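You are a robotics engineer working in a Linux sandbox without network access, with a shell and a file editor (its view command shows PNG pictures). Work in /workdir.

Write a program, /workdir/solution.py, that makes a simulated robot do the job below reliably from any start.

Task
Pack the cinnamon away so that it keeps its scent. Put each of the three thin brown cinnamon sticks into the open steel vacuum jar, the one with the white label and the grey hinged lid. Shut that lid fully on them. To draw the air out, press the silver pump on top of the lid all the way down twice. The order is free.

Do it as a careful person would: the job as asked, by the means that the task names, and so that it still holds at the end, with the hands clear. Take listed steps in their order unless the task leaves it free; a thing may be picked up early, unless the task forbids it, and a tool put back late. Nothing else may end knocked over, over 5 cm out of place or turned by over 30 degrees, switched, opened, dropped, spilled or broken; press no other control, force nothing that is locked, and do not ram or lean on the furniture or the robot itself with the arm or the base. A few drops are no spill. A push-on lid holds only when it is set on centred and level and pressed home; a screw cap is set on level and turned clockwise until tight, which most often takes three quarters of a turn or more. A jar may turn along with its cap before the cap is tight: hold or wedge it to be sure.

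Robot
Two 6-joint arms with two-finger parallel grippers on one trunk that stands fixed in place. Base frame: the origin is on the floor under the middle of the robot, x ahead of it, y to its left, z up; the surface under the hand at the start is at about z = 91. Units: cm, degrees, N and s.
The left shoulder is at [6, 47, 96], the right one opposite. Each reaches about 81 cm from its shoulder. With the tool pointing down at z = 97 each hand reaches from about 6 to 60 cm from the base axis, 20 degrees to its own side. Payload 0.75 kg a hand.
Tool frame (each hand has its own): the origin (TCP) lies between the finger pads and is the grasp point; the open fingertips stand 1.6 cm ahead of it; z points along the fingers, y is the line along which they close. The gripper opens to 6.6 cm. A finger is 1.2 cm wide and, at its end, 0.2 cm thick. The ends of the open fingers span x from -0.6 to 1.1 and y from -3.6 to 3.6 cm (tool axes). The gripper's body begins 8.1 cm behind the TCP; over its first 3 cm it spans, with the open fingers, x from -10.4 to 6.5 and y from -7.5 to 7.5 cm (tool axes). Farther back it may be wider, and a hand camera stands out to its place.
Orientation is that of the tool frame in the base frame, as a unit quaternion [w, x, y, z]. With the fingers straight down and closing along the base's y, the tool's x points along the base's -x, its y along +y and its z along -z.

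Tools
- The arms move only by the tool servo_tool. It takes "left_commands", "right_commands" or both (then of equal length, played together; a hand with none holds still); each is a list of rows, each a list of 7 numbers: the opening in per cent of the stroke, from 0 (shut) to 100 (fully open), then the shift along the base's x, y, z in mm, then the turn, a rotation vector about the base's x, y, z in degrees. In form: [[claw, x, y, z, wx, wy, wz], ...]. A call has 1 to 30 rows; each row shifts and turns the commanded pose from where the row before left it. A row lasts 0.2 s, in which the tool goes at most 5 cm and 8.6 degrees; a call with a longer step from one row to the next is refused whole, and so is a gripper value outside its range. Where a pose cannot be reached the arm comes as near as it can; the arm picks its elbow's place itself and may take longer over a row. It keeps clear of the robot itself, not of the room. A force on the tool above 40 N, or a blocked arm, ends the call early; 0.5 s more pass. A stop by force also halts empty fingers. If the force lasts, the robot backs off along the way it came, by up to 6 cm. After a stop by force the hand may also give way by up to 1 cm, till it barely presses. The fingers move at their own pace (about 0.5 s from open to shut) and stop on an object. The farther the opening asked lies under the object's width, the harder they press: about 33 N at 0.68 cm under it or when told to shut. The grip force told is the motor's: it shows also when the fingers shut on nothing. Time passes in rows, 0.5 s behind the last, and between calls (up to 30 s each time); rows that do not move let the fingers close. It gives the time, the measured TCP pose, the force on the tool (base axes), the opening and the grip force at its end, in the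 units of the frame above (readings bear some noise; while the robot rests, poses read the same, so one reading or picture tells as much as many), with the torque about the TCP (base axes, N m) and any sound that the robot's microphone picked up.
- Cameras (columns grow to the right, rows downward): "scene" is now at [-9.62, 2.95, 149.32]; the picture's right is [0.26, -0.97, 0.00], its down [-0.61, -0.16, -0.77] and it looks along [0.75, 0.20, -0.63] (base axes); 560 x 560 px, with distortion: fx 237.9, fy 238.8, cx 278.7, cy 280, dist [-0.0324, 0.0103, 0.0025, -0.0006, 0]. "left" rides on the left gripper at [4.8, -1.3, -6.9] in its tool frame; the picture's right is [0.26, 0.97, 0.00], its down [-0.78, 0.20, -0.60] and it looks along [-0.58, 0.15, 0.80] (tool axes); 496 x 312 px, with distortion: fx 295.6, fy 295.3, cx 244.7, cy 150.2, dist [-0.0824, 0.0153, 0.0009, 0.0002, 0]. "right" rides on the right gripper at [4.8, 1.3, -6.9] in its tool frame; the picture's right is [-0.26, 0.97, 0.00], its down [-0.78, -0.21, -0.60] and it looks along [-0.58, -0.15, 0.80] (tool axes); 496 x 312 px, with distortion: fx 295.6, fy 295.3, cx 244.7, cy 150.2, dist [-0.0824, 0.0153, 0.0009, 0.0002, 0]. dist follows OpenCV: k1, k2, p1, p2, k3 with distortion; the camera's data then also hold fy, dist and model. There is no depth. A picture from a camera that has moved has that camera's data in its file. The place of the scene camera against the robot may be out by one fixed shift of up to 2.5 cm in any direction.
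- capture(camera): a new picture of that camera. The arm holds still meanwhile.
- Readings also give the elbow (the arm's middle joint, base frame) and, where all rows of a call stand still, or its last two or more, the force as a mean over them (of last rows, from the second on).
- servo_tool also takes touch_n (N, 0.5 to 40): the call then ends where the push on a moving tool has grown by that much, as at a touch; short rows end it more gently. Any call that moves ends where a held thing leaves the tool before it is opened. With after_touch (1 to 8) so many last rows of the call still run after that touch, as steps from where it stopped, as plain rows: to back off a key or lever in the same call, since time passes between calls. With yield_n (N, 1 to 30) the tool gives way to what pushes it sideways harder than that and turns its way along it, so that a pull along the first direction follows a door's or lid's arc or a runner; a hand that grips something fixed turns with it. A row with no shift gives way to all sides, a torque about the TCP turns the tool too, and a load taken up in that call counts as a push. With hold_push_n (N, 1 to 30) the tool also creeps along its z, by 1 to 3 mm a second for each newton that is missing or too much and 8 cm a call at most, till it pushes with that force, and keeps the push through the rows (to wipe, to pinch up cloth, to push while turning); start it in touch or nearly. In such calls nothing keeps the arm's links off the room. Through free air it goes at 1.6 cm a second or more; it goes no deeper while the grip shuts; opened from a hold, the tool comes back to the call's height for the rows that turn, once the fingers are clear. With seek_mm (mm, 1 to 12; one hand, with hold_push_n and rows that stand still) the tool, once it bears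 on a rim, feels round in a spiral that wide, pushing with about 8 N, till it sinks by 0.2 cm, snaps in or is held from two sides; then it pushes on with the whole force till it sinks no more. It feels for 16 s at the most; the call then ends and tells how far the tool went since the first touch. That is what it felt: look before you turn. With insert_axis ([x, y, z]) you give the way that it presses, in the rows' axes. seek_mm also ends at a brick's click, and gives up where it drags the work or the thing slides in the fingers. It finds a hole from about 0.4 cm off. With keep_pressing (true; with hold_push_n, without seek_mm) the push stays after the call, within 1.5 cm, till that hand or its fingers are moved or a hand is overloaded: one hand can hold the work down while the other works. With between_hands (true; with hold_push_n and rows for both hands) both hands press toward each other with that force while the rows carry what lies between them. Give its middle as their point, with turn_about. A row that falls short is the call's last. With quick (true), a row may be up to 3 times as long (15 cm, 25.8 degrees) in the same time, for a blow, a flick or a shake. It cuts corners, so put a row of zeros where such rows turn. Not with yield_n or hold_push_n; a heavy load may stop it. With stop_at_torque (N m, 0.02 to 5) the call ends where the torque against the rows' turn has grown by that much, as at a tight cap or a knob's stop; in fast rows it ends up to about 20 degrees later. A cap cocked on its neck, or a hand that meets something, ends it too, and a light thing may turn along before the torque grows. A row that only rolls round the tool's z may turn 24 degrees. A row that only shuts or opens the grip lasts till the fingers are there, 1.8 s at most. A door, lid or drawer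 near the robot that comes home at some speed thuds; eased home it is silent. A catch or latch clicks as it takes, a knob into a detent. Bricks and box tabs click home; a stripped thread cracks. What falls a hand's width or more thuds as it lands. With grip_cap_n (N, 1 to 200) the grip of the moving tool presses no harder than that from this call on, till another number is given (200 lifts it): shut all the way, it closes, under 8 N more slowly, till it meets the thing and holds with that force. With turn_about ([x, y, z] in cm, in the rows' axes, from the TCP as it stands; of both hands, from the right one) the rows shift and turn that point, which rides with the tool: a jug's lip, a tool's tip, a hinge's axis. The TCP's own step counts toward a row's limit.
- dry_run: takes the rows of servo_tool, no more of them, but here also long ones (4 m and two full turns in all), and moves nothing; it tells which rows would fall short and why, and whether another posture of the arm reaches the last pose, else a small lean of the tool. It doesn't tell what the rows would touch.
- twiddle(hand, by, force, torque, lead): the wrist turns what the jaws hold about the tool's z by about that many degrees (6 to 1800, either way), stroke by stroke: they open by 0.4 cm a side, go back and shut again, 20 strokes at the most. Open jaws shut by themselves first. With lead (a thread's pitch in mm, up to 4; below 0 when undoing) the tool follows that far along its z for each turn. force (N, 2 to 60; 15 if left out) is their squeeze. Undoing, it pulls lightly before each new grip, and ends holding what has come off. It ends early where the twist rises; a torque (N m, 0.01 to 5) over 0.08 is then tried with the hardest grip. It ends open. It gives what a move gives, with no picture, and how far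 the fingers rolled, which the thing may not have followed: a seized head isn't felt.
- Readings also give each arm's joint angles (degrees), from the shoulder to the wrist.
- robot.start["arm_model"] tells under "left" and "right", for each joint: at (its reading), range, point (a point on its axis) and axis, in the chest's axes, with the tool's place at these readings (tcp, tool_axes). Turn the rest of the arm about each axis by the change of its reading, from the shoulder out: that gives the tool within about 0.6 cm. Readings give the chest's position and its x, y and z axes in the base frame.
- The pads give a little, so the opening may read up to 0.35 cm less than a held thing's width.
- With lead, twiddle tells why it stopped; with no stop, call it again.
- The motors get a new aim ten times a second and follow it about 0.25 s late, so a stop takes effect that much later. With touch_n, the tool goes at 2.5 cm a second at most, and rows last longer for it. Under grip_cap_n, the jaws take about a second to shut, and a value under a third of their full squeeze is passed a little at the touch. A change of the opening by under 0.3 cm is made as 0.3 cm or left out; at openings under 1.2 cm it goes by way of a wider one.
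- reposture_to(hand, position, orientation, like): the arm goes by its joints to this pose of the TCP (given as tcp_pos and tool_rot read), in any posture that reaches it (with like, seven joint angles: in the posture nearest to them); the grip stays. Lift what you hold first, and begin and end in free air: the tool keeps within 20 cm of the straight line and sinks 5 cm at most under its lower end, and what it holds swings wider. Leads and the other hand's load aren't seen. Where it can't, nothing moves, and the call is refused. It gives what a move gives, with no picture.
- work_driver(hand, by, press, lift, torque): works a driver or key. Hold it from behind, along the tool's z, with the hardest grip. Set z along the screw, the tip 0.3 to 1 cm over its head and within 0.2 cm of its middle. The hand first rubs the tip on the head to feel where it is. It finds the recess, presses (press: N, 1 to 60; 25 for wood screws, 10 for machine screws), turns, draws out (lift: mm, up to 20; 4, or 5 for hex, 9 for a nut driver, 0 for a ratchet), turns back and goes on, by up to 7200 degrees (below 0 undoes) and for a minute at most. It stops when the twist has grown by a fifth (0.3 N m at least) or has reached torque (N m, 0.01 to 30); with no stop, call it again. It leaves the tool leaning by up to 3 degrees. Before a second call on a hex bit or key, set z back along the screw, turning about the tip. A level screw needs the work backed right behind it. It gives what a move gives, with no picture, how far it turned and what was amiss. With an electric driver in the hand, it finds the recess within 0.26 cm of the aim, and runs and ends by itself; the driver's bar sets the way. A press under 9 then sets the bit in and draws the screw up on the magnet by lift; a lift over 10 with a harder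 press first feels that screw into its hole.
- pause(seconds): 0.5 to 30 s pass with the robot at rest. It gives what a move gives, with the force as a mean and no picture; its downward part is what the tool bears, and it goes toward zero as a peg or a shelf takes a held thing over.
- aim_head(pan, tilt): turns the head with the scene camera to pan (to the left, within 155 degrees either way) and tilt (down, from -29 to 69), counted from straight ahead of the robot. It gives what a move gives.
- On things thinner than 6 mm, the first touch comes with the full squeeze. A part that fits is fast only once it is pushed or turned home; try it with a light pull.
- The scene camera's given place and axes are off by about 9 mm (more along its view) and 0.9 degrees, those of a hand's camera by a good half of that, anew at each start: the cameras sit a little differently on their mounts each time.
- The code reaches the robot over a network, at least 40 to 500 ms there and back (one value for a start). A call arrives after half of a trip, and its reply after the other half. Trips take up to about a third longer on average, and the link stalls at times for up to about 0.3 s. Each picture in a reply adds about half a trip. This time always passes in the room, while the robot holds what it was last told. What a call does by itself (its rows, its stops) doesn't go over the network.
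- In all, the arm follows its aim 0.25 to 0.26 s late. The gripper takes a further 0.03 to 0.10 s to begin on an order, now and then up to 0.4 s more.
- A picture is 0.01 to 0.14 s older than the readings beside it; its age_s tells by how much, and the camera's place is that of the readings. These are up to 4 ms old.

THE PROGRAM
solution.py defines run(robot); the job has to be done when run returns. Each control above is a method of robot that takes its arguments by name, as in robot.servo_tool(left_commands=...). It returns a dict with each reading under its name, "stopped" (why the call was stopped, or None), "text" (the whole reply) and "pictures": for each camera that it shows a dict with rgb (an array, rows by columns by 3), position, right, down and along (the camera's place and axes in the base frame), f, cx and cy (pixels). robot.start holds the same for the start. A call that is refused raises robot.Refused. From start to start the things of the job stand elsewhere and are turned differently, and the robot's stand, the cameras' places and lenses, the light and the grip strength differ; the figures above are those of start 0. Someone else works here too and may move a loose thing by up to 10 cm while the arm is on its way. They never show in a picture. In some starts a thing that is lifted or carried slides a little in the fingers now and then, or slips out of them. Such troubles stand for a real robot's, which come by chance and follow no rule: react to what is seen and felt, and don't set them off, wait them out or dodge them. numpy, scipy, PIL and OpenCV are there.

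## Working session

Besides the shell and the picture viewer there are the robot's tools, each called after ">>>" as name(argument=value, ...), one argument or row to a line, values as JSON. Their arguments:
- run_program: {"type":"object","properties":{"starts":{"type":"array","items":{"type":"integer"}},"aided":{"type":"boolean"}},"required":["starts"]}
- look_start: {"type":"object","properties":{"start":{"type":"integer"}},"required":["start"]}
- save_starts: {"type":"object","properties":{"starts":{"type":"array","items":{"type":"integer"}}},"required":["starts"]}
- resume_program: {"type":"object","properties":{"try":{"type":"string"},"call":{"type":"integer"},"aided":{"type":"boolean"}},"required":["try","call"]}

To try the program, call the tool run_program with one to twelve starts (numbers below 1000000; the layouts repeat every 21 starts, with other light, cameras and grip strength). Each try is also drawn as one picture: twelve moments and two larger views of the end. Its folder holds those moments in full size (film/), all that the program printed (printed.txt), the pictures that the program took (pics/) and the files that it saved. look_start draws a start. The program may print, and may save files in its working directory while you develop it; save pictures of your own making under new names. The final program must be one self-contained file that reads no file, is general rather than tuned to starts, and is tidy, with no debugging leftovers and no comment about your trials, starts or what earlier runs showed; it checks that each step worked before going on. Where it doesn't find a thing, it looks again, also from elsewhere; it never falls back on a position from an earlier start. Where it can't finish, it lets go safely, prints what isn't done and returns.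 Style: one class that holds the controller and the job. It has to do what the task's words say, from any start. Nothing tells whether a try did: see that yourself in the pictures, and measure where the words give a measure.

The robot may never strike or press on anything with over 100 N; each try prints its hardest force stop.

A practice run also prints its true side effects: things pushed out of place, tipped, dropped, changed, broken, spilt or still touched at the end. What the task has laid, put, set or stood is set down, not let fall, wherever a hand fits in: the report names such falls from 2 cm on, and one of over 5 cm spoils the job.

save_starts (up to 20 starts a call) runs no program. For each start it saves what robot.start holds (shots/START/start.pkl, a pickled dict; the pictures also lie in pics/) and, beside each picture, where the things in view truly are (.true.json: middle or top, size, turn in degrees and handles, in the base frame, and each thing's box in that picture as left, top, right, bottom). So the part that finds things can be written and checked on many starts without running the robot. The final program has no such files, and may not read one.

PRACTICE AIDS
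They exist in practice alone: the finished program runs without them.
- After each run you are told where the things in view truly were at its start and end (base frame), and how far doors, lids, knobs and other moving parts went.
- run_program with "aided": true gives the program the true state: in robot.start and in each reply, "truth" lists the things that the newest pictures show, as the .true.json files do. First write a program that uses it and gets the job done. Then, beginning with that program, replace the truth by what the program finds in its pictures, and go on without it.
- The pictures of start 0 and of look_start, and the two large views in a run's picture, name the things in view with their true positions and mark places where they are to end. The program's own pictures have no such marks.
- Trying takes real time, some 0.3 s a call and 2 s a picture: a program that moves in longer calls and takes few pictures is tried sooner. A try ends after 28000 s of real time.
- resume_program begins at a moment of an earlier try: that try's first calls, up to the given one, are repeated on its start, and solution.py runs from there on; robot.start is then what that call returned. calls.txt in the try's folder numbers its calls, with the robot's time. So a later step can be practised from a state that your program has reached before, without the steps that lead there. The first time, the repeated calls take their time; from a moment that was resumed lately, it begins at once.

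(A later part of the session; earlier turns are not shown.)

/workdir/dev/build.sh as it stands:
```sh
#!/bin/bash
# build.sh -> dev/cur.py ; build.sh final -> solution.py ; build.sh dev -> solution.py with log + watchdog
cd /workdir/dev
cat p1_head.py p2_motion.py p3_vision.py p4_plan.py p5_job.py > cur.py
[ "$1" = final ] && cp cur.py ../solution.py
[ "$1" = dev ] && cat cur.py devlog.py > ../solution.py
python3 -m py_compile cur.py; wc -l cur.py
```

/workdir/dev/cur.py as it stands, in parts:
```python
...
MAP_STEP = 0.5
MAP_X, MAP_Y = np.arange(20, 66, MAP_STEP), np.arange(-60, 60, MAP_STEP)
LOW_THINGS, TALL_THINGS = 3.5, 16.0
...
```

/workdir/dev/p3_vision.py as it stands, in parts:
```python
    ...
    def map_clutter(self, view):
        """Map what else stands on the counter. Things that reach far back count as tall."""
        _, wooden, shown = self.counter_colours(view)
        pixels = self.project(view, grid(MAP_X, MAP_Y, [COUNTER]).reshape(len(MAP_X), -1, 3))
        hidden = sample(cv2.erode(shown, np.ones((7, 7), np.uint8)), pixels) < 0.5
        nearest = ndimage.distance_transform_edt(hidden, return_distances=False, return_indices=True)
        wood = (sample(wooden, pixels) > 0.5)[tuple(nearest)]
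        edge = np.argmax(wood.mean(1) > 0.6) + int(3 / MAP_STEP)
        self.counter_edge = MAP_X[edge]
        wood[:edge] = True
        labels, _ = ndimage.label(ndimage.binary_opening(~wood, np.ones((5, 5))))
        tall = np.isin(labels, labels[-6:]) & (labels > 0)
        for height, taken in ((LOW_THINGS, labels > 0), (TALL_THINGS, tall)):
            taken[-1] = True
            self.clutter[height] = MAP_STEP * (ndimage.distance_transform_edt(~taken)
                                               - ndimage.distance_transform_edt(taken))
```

View /workdir/dev/m.png

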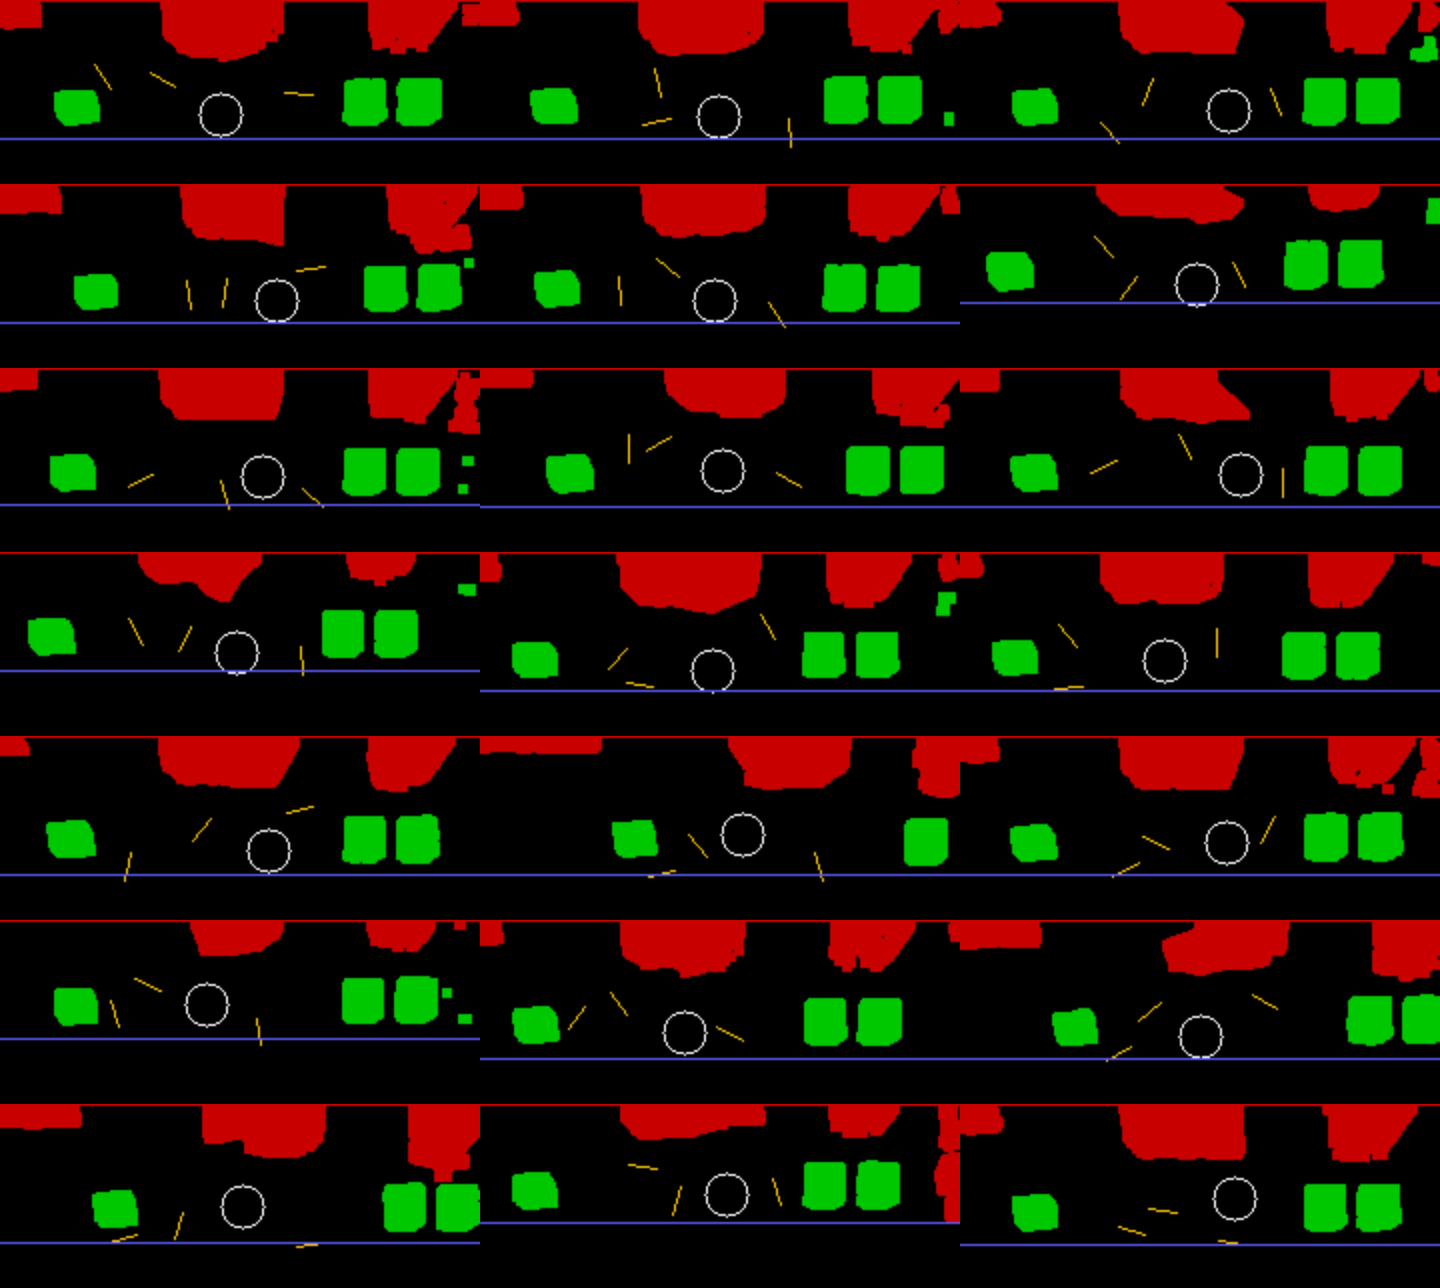

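```bash
cd /workdir; python3 - <<'E'
s=open('/workdir/dev/p3_vision.py').read()
i=s.index("        edge = np.argmax(wood.mean(1)")
s=s[:i]+'''        self.counter_edge = MAP_X[np.argmax(wood.mean(1) > 0.6)]
        depth = MAP_X[:, None] - self.counter_edge
        things = ndimage.binary_opening(~wood & (depth > 3), np.ones((5, 5)))
        for height, taken in ((LOW_THINGS, things), (TALL_THINGS, things & (depth > 19))):
            taken[-1] = True
            self.clutter[height] = MAP_STEP * (ndimage.distance_transform_edt(~taken)
                                               - ndimage.distance_transform_edt(taken))
'''
s=s.replace("Things that reach far back count as tall.","What stands at its back counts as tall.")
open('/workdir/dev/p3_vision.py','w').write(s)
E
dev/build.sh; export OMP_NUM_THREADS=1; (timeout 550 python3 dev/t_plan.py 0 11 > /tmp/a.txt 2>&1 &  timeout 550 python3 dev/t_plan.py 11 21 > /tmp/b.txt 2>&1; wait); cat /tmp/a.txt /tmp/b.txt
```

```text
900 cur.py
== 0 [ 37.1    4.5    2.56 110.  ] edge 28.0
[46.1 19.4 60. ] l 0.2 [-2.1 -3.   0.4 -0.   0.3] (1863) | place 3.5 [-23.1  33.  175.    0.4  -0.4   1.3   0.2] room 1.39 0.7s 0.6s
[46.7 34.4 36. ] l 0.0 [ 0.  -0.3 -0.1 -0.   0.9] (2176) | place 3.5 [-74.5  34.5   2.3   0.2  -0.4   1.3   0.4] room 1.40 0.6s 0.6s
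[ 42.7 -14.6  86. ] r 0.0 [ 0.5  0.1  0.2 -0.   0.7] (13) | place 3.7 [57.6 45.9  0.5  0.4  0.8  0.5  0.2] room 1.39 0.6s 0.5s
  lid [('1.0', [-86.0, 73.0, -82.0, 40.0, 62.0, 6.0]), ('2.9', [78.0, 82.0, 74.0, 42.0, 44.0, -22.0])] 2.3s
  pump [('1.6', [-51.0, 29.0, -89.0]), ('3.9', [52.0, 44.0, 59.0])]
== 1 [ 36.9    0.2   37.38 110.  ] edge 28.0
[ 35.7  15.6 102. ] l 0.0 [ 0.1  0.2 -0.1  0.   0.5] (11) | place 3.6 [-40.4  37.9   5.4   0.4  -0.    0.9   0.1] room 1.42 0.6s 0.6s
[45.2 15.4 13. ] l 0.9 [ 0.  12.5 -2.1 -0.1  1. ] (1300) | place 3.5 [-47.4  34.1 174.    0.2  -0.4   1.    0.3] room 1.47 0.6s 0.6s
[ 32.8 -17.5   1. ] r 0.0 [-0.  -0.1 -0.2  0.   0.4] (9) | place 3.5 [38.9 37.   4.9  0.3  0.4  0.9  0.4] room 1.48 0.6s 0.9s
  lid [('0.4', [-77.0, 57.0, -66.0, 42.0, 20.0, 10.0]), ('12.4', [85.0, 84.0, 97.0, 55.0, -175.0, -45.0])] 2.3s
  pump [('2.3', [-55.0, 36.0, -90.0]), ('2.5', [56.0, 37.0, 49.0])]
== 2 [ 38.    -7.3   24.74 110.  ] edge 28.0
[ 43.1  13.  160. ] l 0.0 [ 2.8  0.1 -0.1  0.   0.2] (11) | place 3.7 [-46.   49.5   3.1   1.2  -0.4   0.2   0.6] room 1.41 0.6s 0.5s
[32.8 22.4 40. ] l 0.0 [-0.4 -0.1  0.2 -0.   0.1] (9) | place 3.8 [-66.1  48.6  -4.7  -0.3  -1.1   0.1   0.5] room 1.44 0.6s 0.5s
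[ 40.5 -19.1  22. ] r 0.8 [26.  -4.3  2.6  0.3  0.7] (1612) | place 2.7 [29.4 25.   2.6  0.9  0.4  2.6  0.8] room 1.40 0.6s 0.5s
  lid [('0.8', [-75.0, 74.0, -67.0, 46.0, 36.0, 7.0]), ('5.2', [90.0, 80.0, 103.0, 38.0, 141.0, -26.0])] 2.3s
  pump [('4.5', [-61.0, 50.0, 90.0]), ('1.3', [50.0, 27.0, 56.0])]
== 3 [ 36.5   -9.1   -2.56 110.  ] edge 28.0
[ 38.7   3.7 174. ] l 0.7 [ 3.5 11.6  0.2 -0.   0. ] (4) | place 3.8 [-58.   50.8  -1.7   0.4  -1.   -0.1   0.6] room 1.46 0.5s 0.6s
[38.2 12.9  8. ] l 0.0 [-0.7  0.1 -0.   0.   0.4] (5) | place 4.0 [-69.1  52.1  -6.   -0.8  -1.2  -0.2   0.4] room 1.45 0.5s 0.5s
[ 44.8 -17.7  99. ] r 0.4 [21.5 -0.8 -1.   0.1  0.7] (1566) | place 2.8 [ 31.3  28.1 -12.    1.2   0.    2.4   0.5] room 1.40 0.6s 0.6s
  lid [('3.0', [-74.0, 83.0, -75.0, 44.0, 5.0, 28.0]), ('0.7', [92.0, 74.0, 87.0, 41.0, 147.0, -3.0])] 2.1s
  pump [('4.8', [-60.0, 52.0, -90.0]), ('0.9', [51.0, 22.0, -14.0])]
== 4 [ 36.9    1.    14.04 110.  ] edge 28.0
[45.  13.1 49. ] l 0.5 [ 3.4 -8.2 -0.1  0.   0.3] (1103) | place 3.4 [-60.2  35.4   2.1   0.4  -0.4   1.3   0.5] room 1.40 0.6s 0.6s
[39.1 24.9  2. ] l 0.0 [ 0.2  0.2 -0.2 -0.   0.5] (589) | place 3.5 [-53.1  38.4  -4.3   0.1  -0.7   1.    0.5] room 1.39 0.6s 0.5s
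[ 33.1 -14.3  34. ] r 0.0 [0.2 0.3 0.2 0.  0.4] (9) | place 3.5 [44.7 41.5  1.   0.4  0.5  0.7  0.1] room 1.50 0.6s 0.6s
  lid [('0.6', [-85.0, 71.0, -82.0, 41.0, 17.0, 7.0]), ('4.5', [84.0, 78.0, 82.0, 43.0, 18.0, -23.0])] 2.2s
  pump [('2.2', [-55.0, 35.0, -90.0]), ('2.7', [54.0, 39.0, 52.0])]
== 5 [ 40.9    0.9  -91.53 110.  ] edge 33.0
[50.2 24.2 41. ] l 0.0 [ 2.   0.9  0.1 -0.   0.6] (1456) | place 3.4 [-53.3  38.3   0.6   0.5  -0.5   1.    0.5] room 1.45 0.5s 0.6s
[ 40.   17.6 144. ] l 0.0 [ 0.1  0.2 -0.   0.   0.6] (504) | place 3.5 [-51.   39.5  -2.9   0.2  -0.5   0.8   0.3] room 1.52 0.5s 0.5s
[43.2 -9.7 29. ] r 2.2 [33.9 -6.6  4.2  0.5  1. ] (424) | place 4.0 [ 9.4 61.1  2.3 -1.   0.6 -0.7  0.6] room 1.44 0.6s 0.5s
  lid [('5.2', [-28.0, 85.0, -25.0, 52.0, -134.0, -25.0]), ('2.2', [32.0, 59.0, 25.0, 49.0, -22.0, -11.0])] 2.1s
  pump [('2.9', [-58.0, 40.0, 61.0]), ('3.2', [55.0, 42.0, -90.0])]
== 6 [ 38.6   -6.   -86.39 110.  ] edge 28.5
[34.3  3.9 17. ] l 1.3 [35.6  4.3 -3.6  0.3  1. ] (1) | place 3.1 [-49.   45.4   3.6   1.3  -0.7   0.9   0.7] room 1.46 0.6s 0.6s
[ 37.7  24.8 114. ] l 0.0 [-0.1  0.  -0.2 -0.   0.4] (545) | place 3.8 [-74.6  49.9  -1.9  -0.2  -1.    0.1   0.5] room 1.37 0.6s 0.6s
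[ 33.4 -18.3  49. ] r 0.6 [22.  -4.6  4.3  0.1  0.8] (19) | place 3.2 [ 25.9  27.6 -28.9   0.9   0.5   1.7   0.8] room 1.42 0.6s 0.6s
  lid [('405.1', [-41.0, 84.0, -45.0, 56.0, 3.0, -49.0]), ('0.4', [27.0, 56.0, 16.0, 42.0, -25.0, -9.0])] 2.2s
  pump [('4.3', [-62.0, 48.0, -129.0]), ('1.5', [50.0, 29.0, 79.0])]
== 7 [ 40.3   -0.8   95.66 110.  ] edge 28.0
[45.7 22.8  3. ] l 0.0 [ 0.4  0.1 -0.1 -0.   0.2] (790) | place 4.7 [  -3.9   61.  -175.    -1.     1.2   -1.4    0.1] room 1.43 0.5s 0.5s
[ 46.9  15.1 118. ] l 0.2 [16.3  0.6 -0.6  0.   0. ] (1857) | place 4.7 [ 1.8 63.5  3.3 -0.6  2.2 -1.4  0.4] room 1.34 0.5s 0.5s
[ 37.9 -17.4  62. ] r 0.0 [ 0.6 -0.2  0.  -0.   0.8] (15) | place 3.6 [47.4 38.4  0.6  0.3  0.5  0.9  0.2] room 1.46 0.5s 0.5s
  lid [('1.0', [-38.0, 52.0, -32.0, 49.0, 23.0, 29.0]), ('3.1', [31.0, 82.0, 16.0, 45.0, -174.0, 26.0])] 2.0s
  pump [('3.1', [-54.0, 41.0, -90.0]), ('2.7', [53.0, 39.0, 90.0])]
== 8 [ 39.3  -10.4   53.03 110.  ] edge 28.0
[46.3  3.8 24. ] l 3.2 [-9.6 22.8  4.2 -0.1  0.8] (11) | place 4.4 [-42.5  58.5 175.   -0.   -0.5  -1.    0.6] room 1.42 0.5s 0.5s
[ 41.2  23.9 115. ] l 0.0 [ 0.4  0.   0.3 -0.   0.8] (600) | place 4.4 [-39.1  61.9   0.    0.2  -0.1  -1.1   0.4] room 1.44 0.5s 0.5s
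[ 37.  -20.8   0. ] r 1.0 [32.8 -2.8  2.8  0.3  0.8] (602) | place 2.4 [38.2 21.4  4.3  0.9  0.7  3.3  0.7] room 1.50 0.5s 0.5s
  lid [('1.4', [-66.0, 67.0, -60.0, 57.0, 52.0, 22.0]), ('6.0', [3.0, 85.0, 1.0, 48.0, 175.0, 51.0])] 2.0s
  pump [('5.9', [-59.0, 57.0, -90.0]), ('1.0', [48.0, 24.0, 0.0])]
== 9 [ 40.9    0.6  153.43 110.  ] edge 33.0
[ 44.1  13.7 151. ] l 0.4 [-16.6  -4.7  -1.5  -0.1   0.8] (476) | place 4.7 [-106.3   62.4 -175.    -0.2    0.8   -1.5    0.6] room 1.41 0.5s 0.5s
[46.  26.1 31. ] l 0.0 [-0.3 -0.3 -0.1  0.   0.1] (1252) | place 4.8 [-103.    59.4 -175.    -0.2    1.4   -1.4    0.1] room 1.31 0.5s 0.5s
[ 38.8 -15.4   4. ] r 0.0 [-0.5  0.1 -0.  -0.   0.3] (9) | place 3.7 [ 65.5  43.  174.3   0.7   0.4   0.4   0.3] room 1.39 0.5s 0.5s
  lid [('3.5', [-42.0, 68.0, -83.0, 45.0, 70.0, -16.0]), ('0.4', [40.0, 59.0, 49.0, 42.0, 21.0, 11.0])] 2.1s
  pump [('2.9', [-51.0, 40.0, -90.0]), ('3.1', [52.0, 42.0, 90.0])]
== 10 [ 36.     1.6  -68.96 110.  ] edge 28.0
[ 39.3  25.6 140. ] l 0.0 [-0.2 -0.3 -0.   0.   0.6] (940) | place 3.5 [-38.8  35.1  -1.6   0.2  -0.3   1.2   0.3] room 1.40 0.5s 0.5s
[32.7 20.  84. ] l 0.0 [-0.1  0.2  0.   0.   0.2] (10) | place 3.5 [-73.3  35.5  -2.9  -0.   -0.5   1.2   0.4] room 1.43 0.5s 0.5s
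[ 47.2 -12.   28. ] r 1.4 [34.9  2.1  4.4  0.2  1. ] (1038) | place 3.2 [ 50.7  34.  -26.7   0.3   1.3   1.    0.9] room 1.41 0.5s 0.5s
  lid [('10.6', [-22.0, 84.0, -32.0, 46.0, -175.0, -47.0]), ('0.5', [54.0, 52.0, 38.0, 44.0, -22.0, -9.0])] 2.0s
  pump [('2.0', [-56.0, 33.0, -61.0]), ('2.6', [58.0, 39.0, 59.0])]
== 11 [ 38.5   8.5 -19.9 110. ] edge 28.0
[45.  33.1 41. ] l 0.0 [ 0.4  0.  -0.  -0.   0. ] (2725) | place 3.4 [-34.3  30.5   6.5   0.4   0.1   1.4   0. ] room 1.43 0.8s 0.9s
[32.  32.6 91. ] l 0.0 [ 0.9 -0.1  0.1 -0.   0. ] (932) | place 3.4 [-56.4  24.5   3.8   0.2   0.    2.    0.1] room 1.40 0.6s 0.8s
[43.2 -4.3  2. ] r 0.9 [ 10.7 -11.5   2.3   0.1   0.8] (9) | place 3.8 [60.6 50.9  5.7 -0.6  0.9 -0.2  0.6] room 1.48 0.7s 0.6s
  lid [('3.2', [-85.0, 78.0, -98.0, 43.0, -13.0, 23.0]), ('1.1', [71.0, 77.0, 61.0, 49.0, 137.0, -6.0])] 2.6s
  pump [('1.2', [-50.0, 26.0, 1.0]), ('6.1', [66.0, 52.0, -63.0])]
== 12 [ 37.1  -7.3 -30.7 110. ] edge 28.0
[ 42.4   9.4 143. ] l 0.1 [-8.1 -0.4  0.1 -0.   0.9] (9) | place 3.7 [-74.1  48.3 175.   -0.   -1.4   0.1   0.7] room 1.41 0.6s 0.5s
[ 33.4  27.9 168. ] l 0.0 [ 0.2 -0.3 -0.  -0.   0.8] (809) | place 3.8 [-66.7  47.6  -2.6   0.   -0.7   0.2   0.5] room 1.43 0.5s 0.5s
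[ 47.4 -15.  100. ] r 0.7 [26.1 -4.5 -0.3  0.2  1. ] (1108) | place 2.7 [38.1 25.5 -5.8  0.9  0.5  2.7  0.5] room 1.44 0.5s 0.6s
  lid [('11.7', [-78.0, 85.0, -87.0, 52.0, -5.0, 70.0]), ('0.4', [82.0, 63.0, 72.0, 37.0, -22.0, -12.0])] 2.1s
  pump [('4.3', [-61.0, 49.0, 91.0]), ('1.2', [54.0, 25.0, -69.0])]
== 13 [ 41.3   -5.6  -15.52 110.  ] edge 28.0
[ 31.6  14.5 102. ] l 0.0 [ 0.4 -0.3 -0.   0.   0. ] (2) | place 3.9 [-44.4  47.8 175.    0.4  -0.7  -0.    0.6] room 1.37 0.6s 0.6s
[38.6  5.6 39. ] l 0.6 [16.  -7.2  2.1  0.1  0.3] (5) | place 3.5 [-61.6  50.6  -6.3  -0.3  -1.5   0.2   0.5] room 1.42 0.5s 0.6s
[ 33.3 -24.9  15. ] r 0.0 [ 0.4  0.  -0.1  0.   0.5] (644) | place 3.4 [58.3 35.4  3.2  0.1  0.4  1.2  0.4] room 1.42 0.5s 0.6s
  lid [('6.5', [-70.0, 85.0, -73.0, 48.0, 175.0, 54.0]), ('0.8', [77.0, 68.0, 68.0, 40.0, -45.0, -6.0])] 2.0s
  pump [('4.6', [-57.0, 51.0, 90.0]), ('2.1', [47.0, 33.0, 75.0])]
== 14 [ 39.    -6.7  -75.96 110.  ] edge 28.0
[39.3 11.  67. ] l 0.0 [ 0.4 -0.1  0.   0.   0.4] (5) | place 3.9 [-51.1  46.4 175.    0.6  -0.5   0.1   0.6] room 1.35 0.5s 0.5s
[ 32.5  18.5 121. ] l 0.0 [ 0.1 -0.1 -0.2  0.   0.7] (8) | place 3.8 [-62.4  49.6  -0.3   0.7  -0.7   0.1   0.5] room 1.46 0.5s 0.5s
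[ 42.5 -16.9 151. ] r 2.0 [36.3  7.6 -4.1  0.4  0.7] (1130) | place 2.7 [ 35.1  28.3 -31.7   1.3   1.    2.3   0.8] room 1.45 0.6s 0.6s
  lid [('922.7', [-25.0, 63.0, -83.0, 13.0, -115.0, -75.0]), ('0.4', [32.0, 54.0, 21.0, 39.0, -17.0, -5.0])] 2.1s
  pump [('4.6', [-59.0, 50.0, -135.0]), ('1.5', [53.0, 29.0, -58.0])]
== 15 [ 44.6    8.4   86.93 110.  ] edge 33.0
[42.5 31.4 16. ] l 0.0 [-0.7  0.3  0.1  0.   0.4] (1188) | place 3.7 [ 1.8 48.6  0.4  0.9  0.1  0.2  0.2] room 1.47 0.5s 0.5s
[49.8 23.1 64. ] l 0.2 [12.3 -0.9  1.7  0.   0. ] (2051) | place 3.4 [-0.6 43.  -0.7  0.7 -0.   0.7  0.4] room 1.44 0.6s 0.6s
[38.  -4.7  6. ] r 0.1 [10.8 -1.2  0.5 -0.   0.6] (2) | place 4.6 [76.3 63.4  1.7 -1.2 -1.1 -1.3  0.3] room 1.39 0.7s 0.6s
  lid [('0.4', [-38.0, 51.0, -22.0, 40.0, 107.0, 13.0]), ('485.9', [44.0, 85.0, 14.0, 65.0, -12.0, 75.0])] 2.1s
  pump [('2.0', [-43.0, 33.0, -91.0]), ('6.5', [57.0, 59.0, -90.0])]
== 16 [ 37.8    8.7    0.51 110.  ] edge 28.0
[45.2 25.3 37. ] l 0.0 [-0.6  0.1  0.1 -0.   0. ] (1997) | place 3.5 [-34.3  29.  175.    0.1  -0.3   1.4   0.3] room 1.39 0.5s 0.5s
[ 41.7  35.7 142. ] l 0.0 [0.  0.2 0.  0.  0.9] (2658) | place 3.5 [-50.4  30.6  -6.2  -0.   -0.4   1.6   0.3] room 1.33 0.5s 0.5s
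[37.6 -2.5 59. ] r 0.7 [-26.6   4.3  -0.4  -0.1   0.3] (7) | place 3.6 [  54.7   51.2 -175.     0.3    1.6   -0.     0.6] room 1.52 0.5s 0.5s
  lid [('1.0', [-86.0, 72.0, -84.0, 41.0, -1.0, 3.0]), ('3.9', [72.0, 83.0, 81.0, 46.0, 38.0, -32.0])] 2.2s
  pump [('1.1', [-50.0, 25.0, -0.0]), ('6.0', [56.0, 52.0, -17.0])]
== 17 [ 36.6   -0.5   12.42 110.  ] edge 28.0
[ 43.   12.5 133. ] l 0.6 [-7.  -9.   2.7 -0.1  0.8] (509) | place 3.4 [-41.7  37.5 175.    0.6  -0.6   0.9   0.4] room 1.45 0.5s 0.5s
[ 32.5  20.3 121. ] l 0.0 [-0.7 -0.1 -0.2  0.   0.9] (11) | place 3.8 [-47.1  47.7  -0.9   0.2  -1.    0.2   0.5] room 1.38 0.5s 0.5s
[ 45.5 -16.1  62. ] r 0.0 [2.6 0.3 0.2 0.  0.6] (1854) | place 3.4 [50.9 33.8  1.7  0.2  0.3  1.4  0.4] room 1.40 0.5s 0.5s
  lid [('0.7', [-84.0, 73.0, -81.0, 43.0, 37.0, 7.0]), ('3.4', [83.0, 76.0, 76.0, 43.0, 15.0, -16.0])] 2.1s
  pump [('2.4', [-59.0, 37.0, 90.0]), ('2.3', [53.0, 36.0, 55.0])]
== 18 [ 40.3   -1.   -24.74 110.  ] edge 28.0
[ 35.6  15.1 163. ] l 0.0 [-0.5 -0.1 -0.1 -0.   1. ] (9) | place 3.6 [-52.3  40.8   2.    0.6  -0.4   0.8   0.4] room 1.45 0.5s 0.5s
[ 32.1  29.3 108. ] l 0.1 [ 3.1 -1.   0.3  0.   0.1] (679) | place 3.5 [-55.3  40.7  -0.9   0.3  -0.6   0.8   0.5] room 1.44 0.5s 0.5s
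[ 30.9 -17.6  99. ] r 0.0 [-0.1 -0.2 -0.   0.   0.5] (4) | place 3.6 [25.1 42.8  2.   0.5  0.4  0.5  0.4] room 1.51 0.5s 0.5s
  lid [('7.7', [-79.0, 85.0, -94.0, 55.0, -3.0, 58.0]), ('0.6', [77.0, 69.0, 73.0, 45.0, -20.0, -4.0])] 2.1s
  pump [('3.1', [-56.0, 42.0, 90.0]), ('2.9', [59.0, 38.0, -67.0])]
== 19 [ 43.4   -1.9  -37.69 110.  ] edge 33.0
[50.2 19.3 80. ] l 0.5 [ 4.3 -8.3  0.9  0.1  0.5] (662) | place 3.5 [-42.8  44.6   1.7   0.9  -0.5   0.7   0.6] room 1.40 0.5s 0.5s
[ 41.7  10.7 166. ] l 0.3 [16.1  2.2 -1.5  0.1  0.3] (8) | place 3.3 [-55.8  46.8  -4.2   0.3  -1.3   0.6   0.5] room 1.44 0.5s 0.5s
[ 43.9 -14.2  14. ] r 0.6 [23.6 -4.2  2.6  0.2  1. ] (396) | place 3.1 [46.1 42.6  0.1  0.8  0.8  0.9  0.4] room 1.48 0.5s 0.5s
  lid [('515.0', [-80.0, 84.0, -115.0, 55.0, 0.0, 74.0]), ('0.4', [72.0, 64.0, 63.0, 42.0, -21.0, -5.0])] 2.1s
  pump [('3.9', [-52.0, 47.0, -90.0]), ('3.3', [57.0, 41.0, -56.0])]
== 20 [  42.4    -8.8  -134.27  110.  ] edge 27.5
[39.1  9.3 81. ] l 0.0 [ 2.5 -0.8 -0.1  0.   0.2] (3) | place 4.3 [-44.3  58.1   1.9   0.4   0.2  -0.8   0.4] room 1.51 0.5s 0.5s
[34.2 16.9 70. ] l 0.0 [-0.1  0.1  0.1 -0.   1. ] (3) | place 4.2 [-60.5  54.7  -0.9   0.1  -0.5  -0.3   0.5] room 1.32 0.5s 0.6s
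[31.3 -8.  80. ] l 2.2 [ 35.4 -11.4   6.9   0.4   0.3] (2) | place 3.8 [-64.2  54.8  -4.   -0.6  -0.8  -0.1   0.5] room 1.36 0.5s 0.5s
  lid [('1.7', [-48.0, 80.0, -54.0, 48.0, 124.0, -16.0]), ('1.1', [90.0, 56.0, 93.0, 47.0, -171.0, 33.0])] 2.1s
  pump [('7.6', [-52.0, 56.0, -65.0]), ('1.6', [48.0, 29.0, -90.0])]
```

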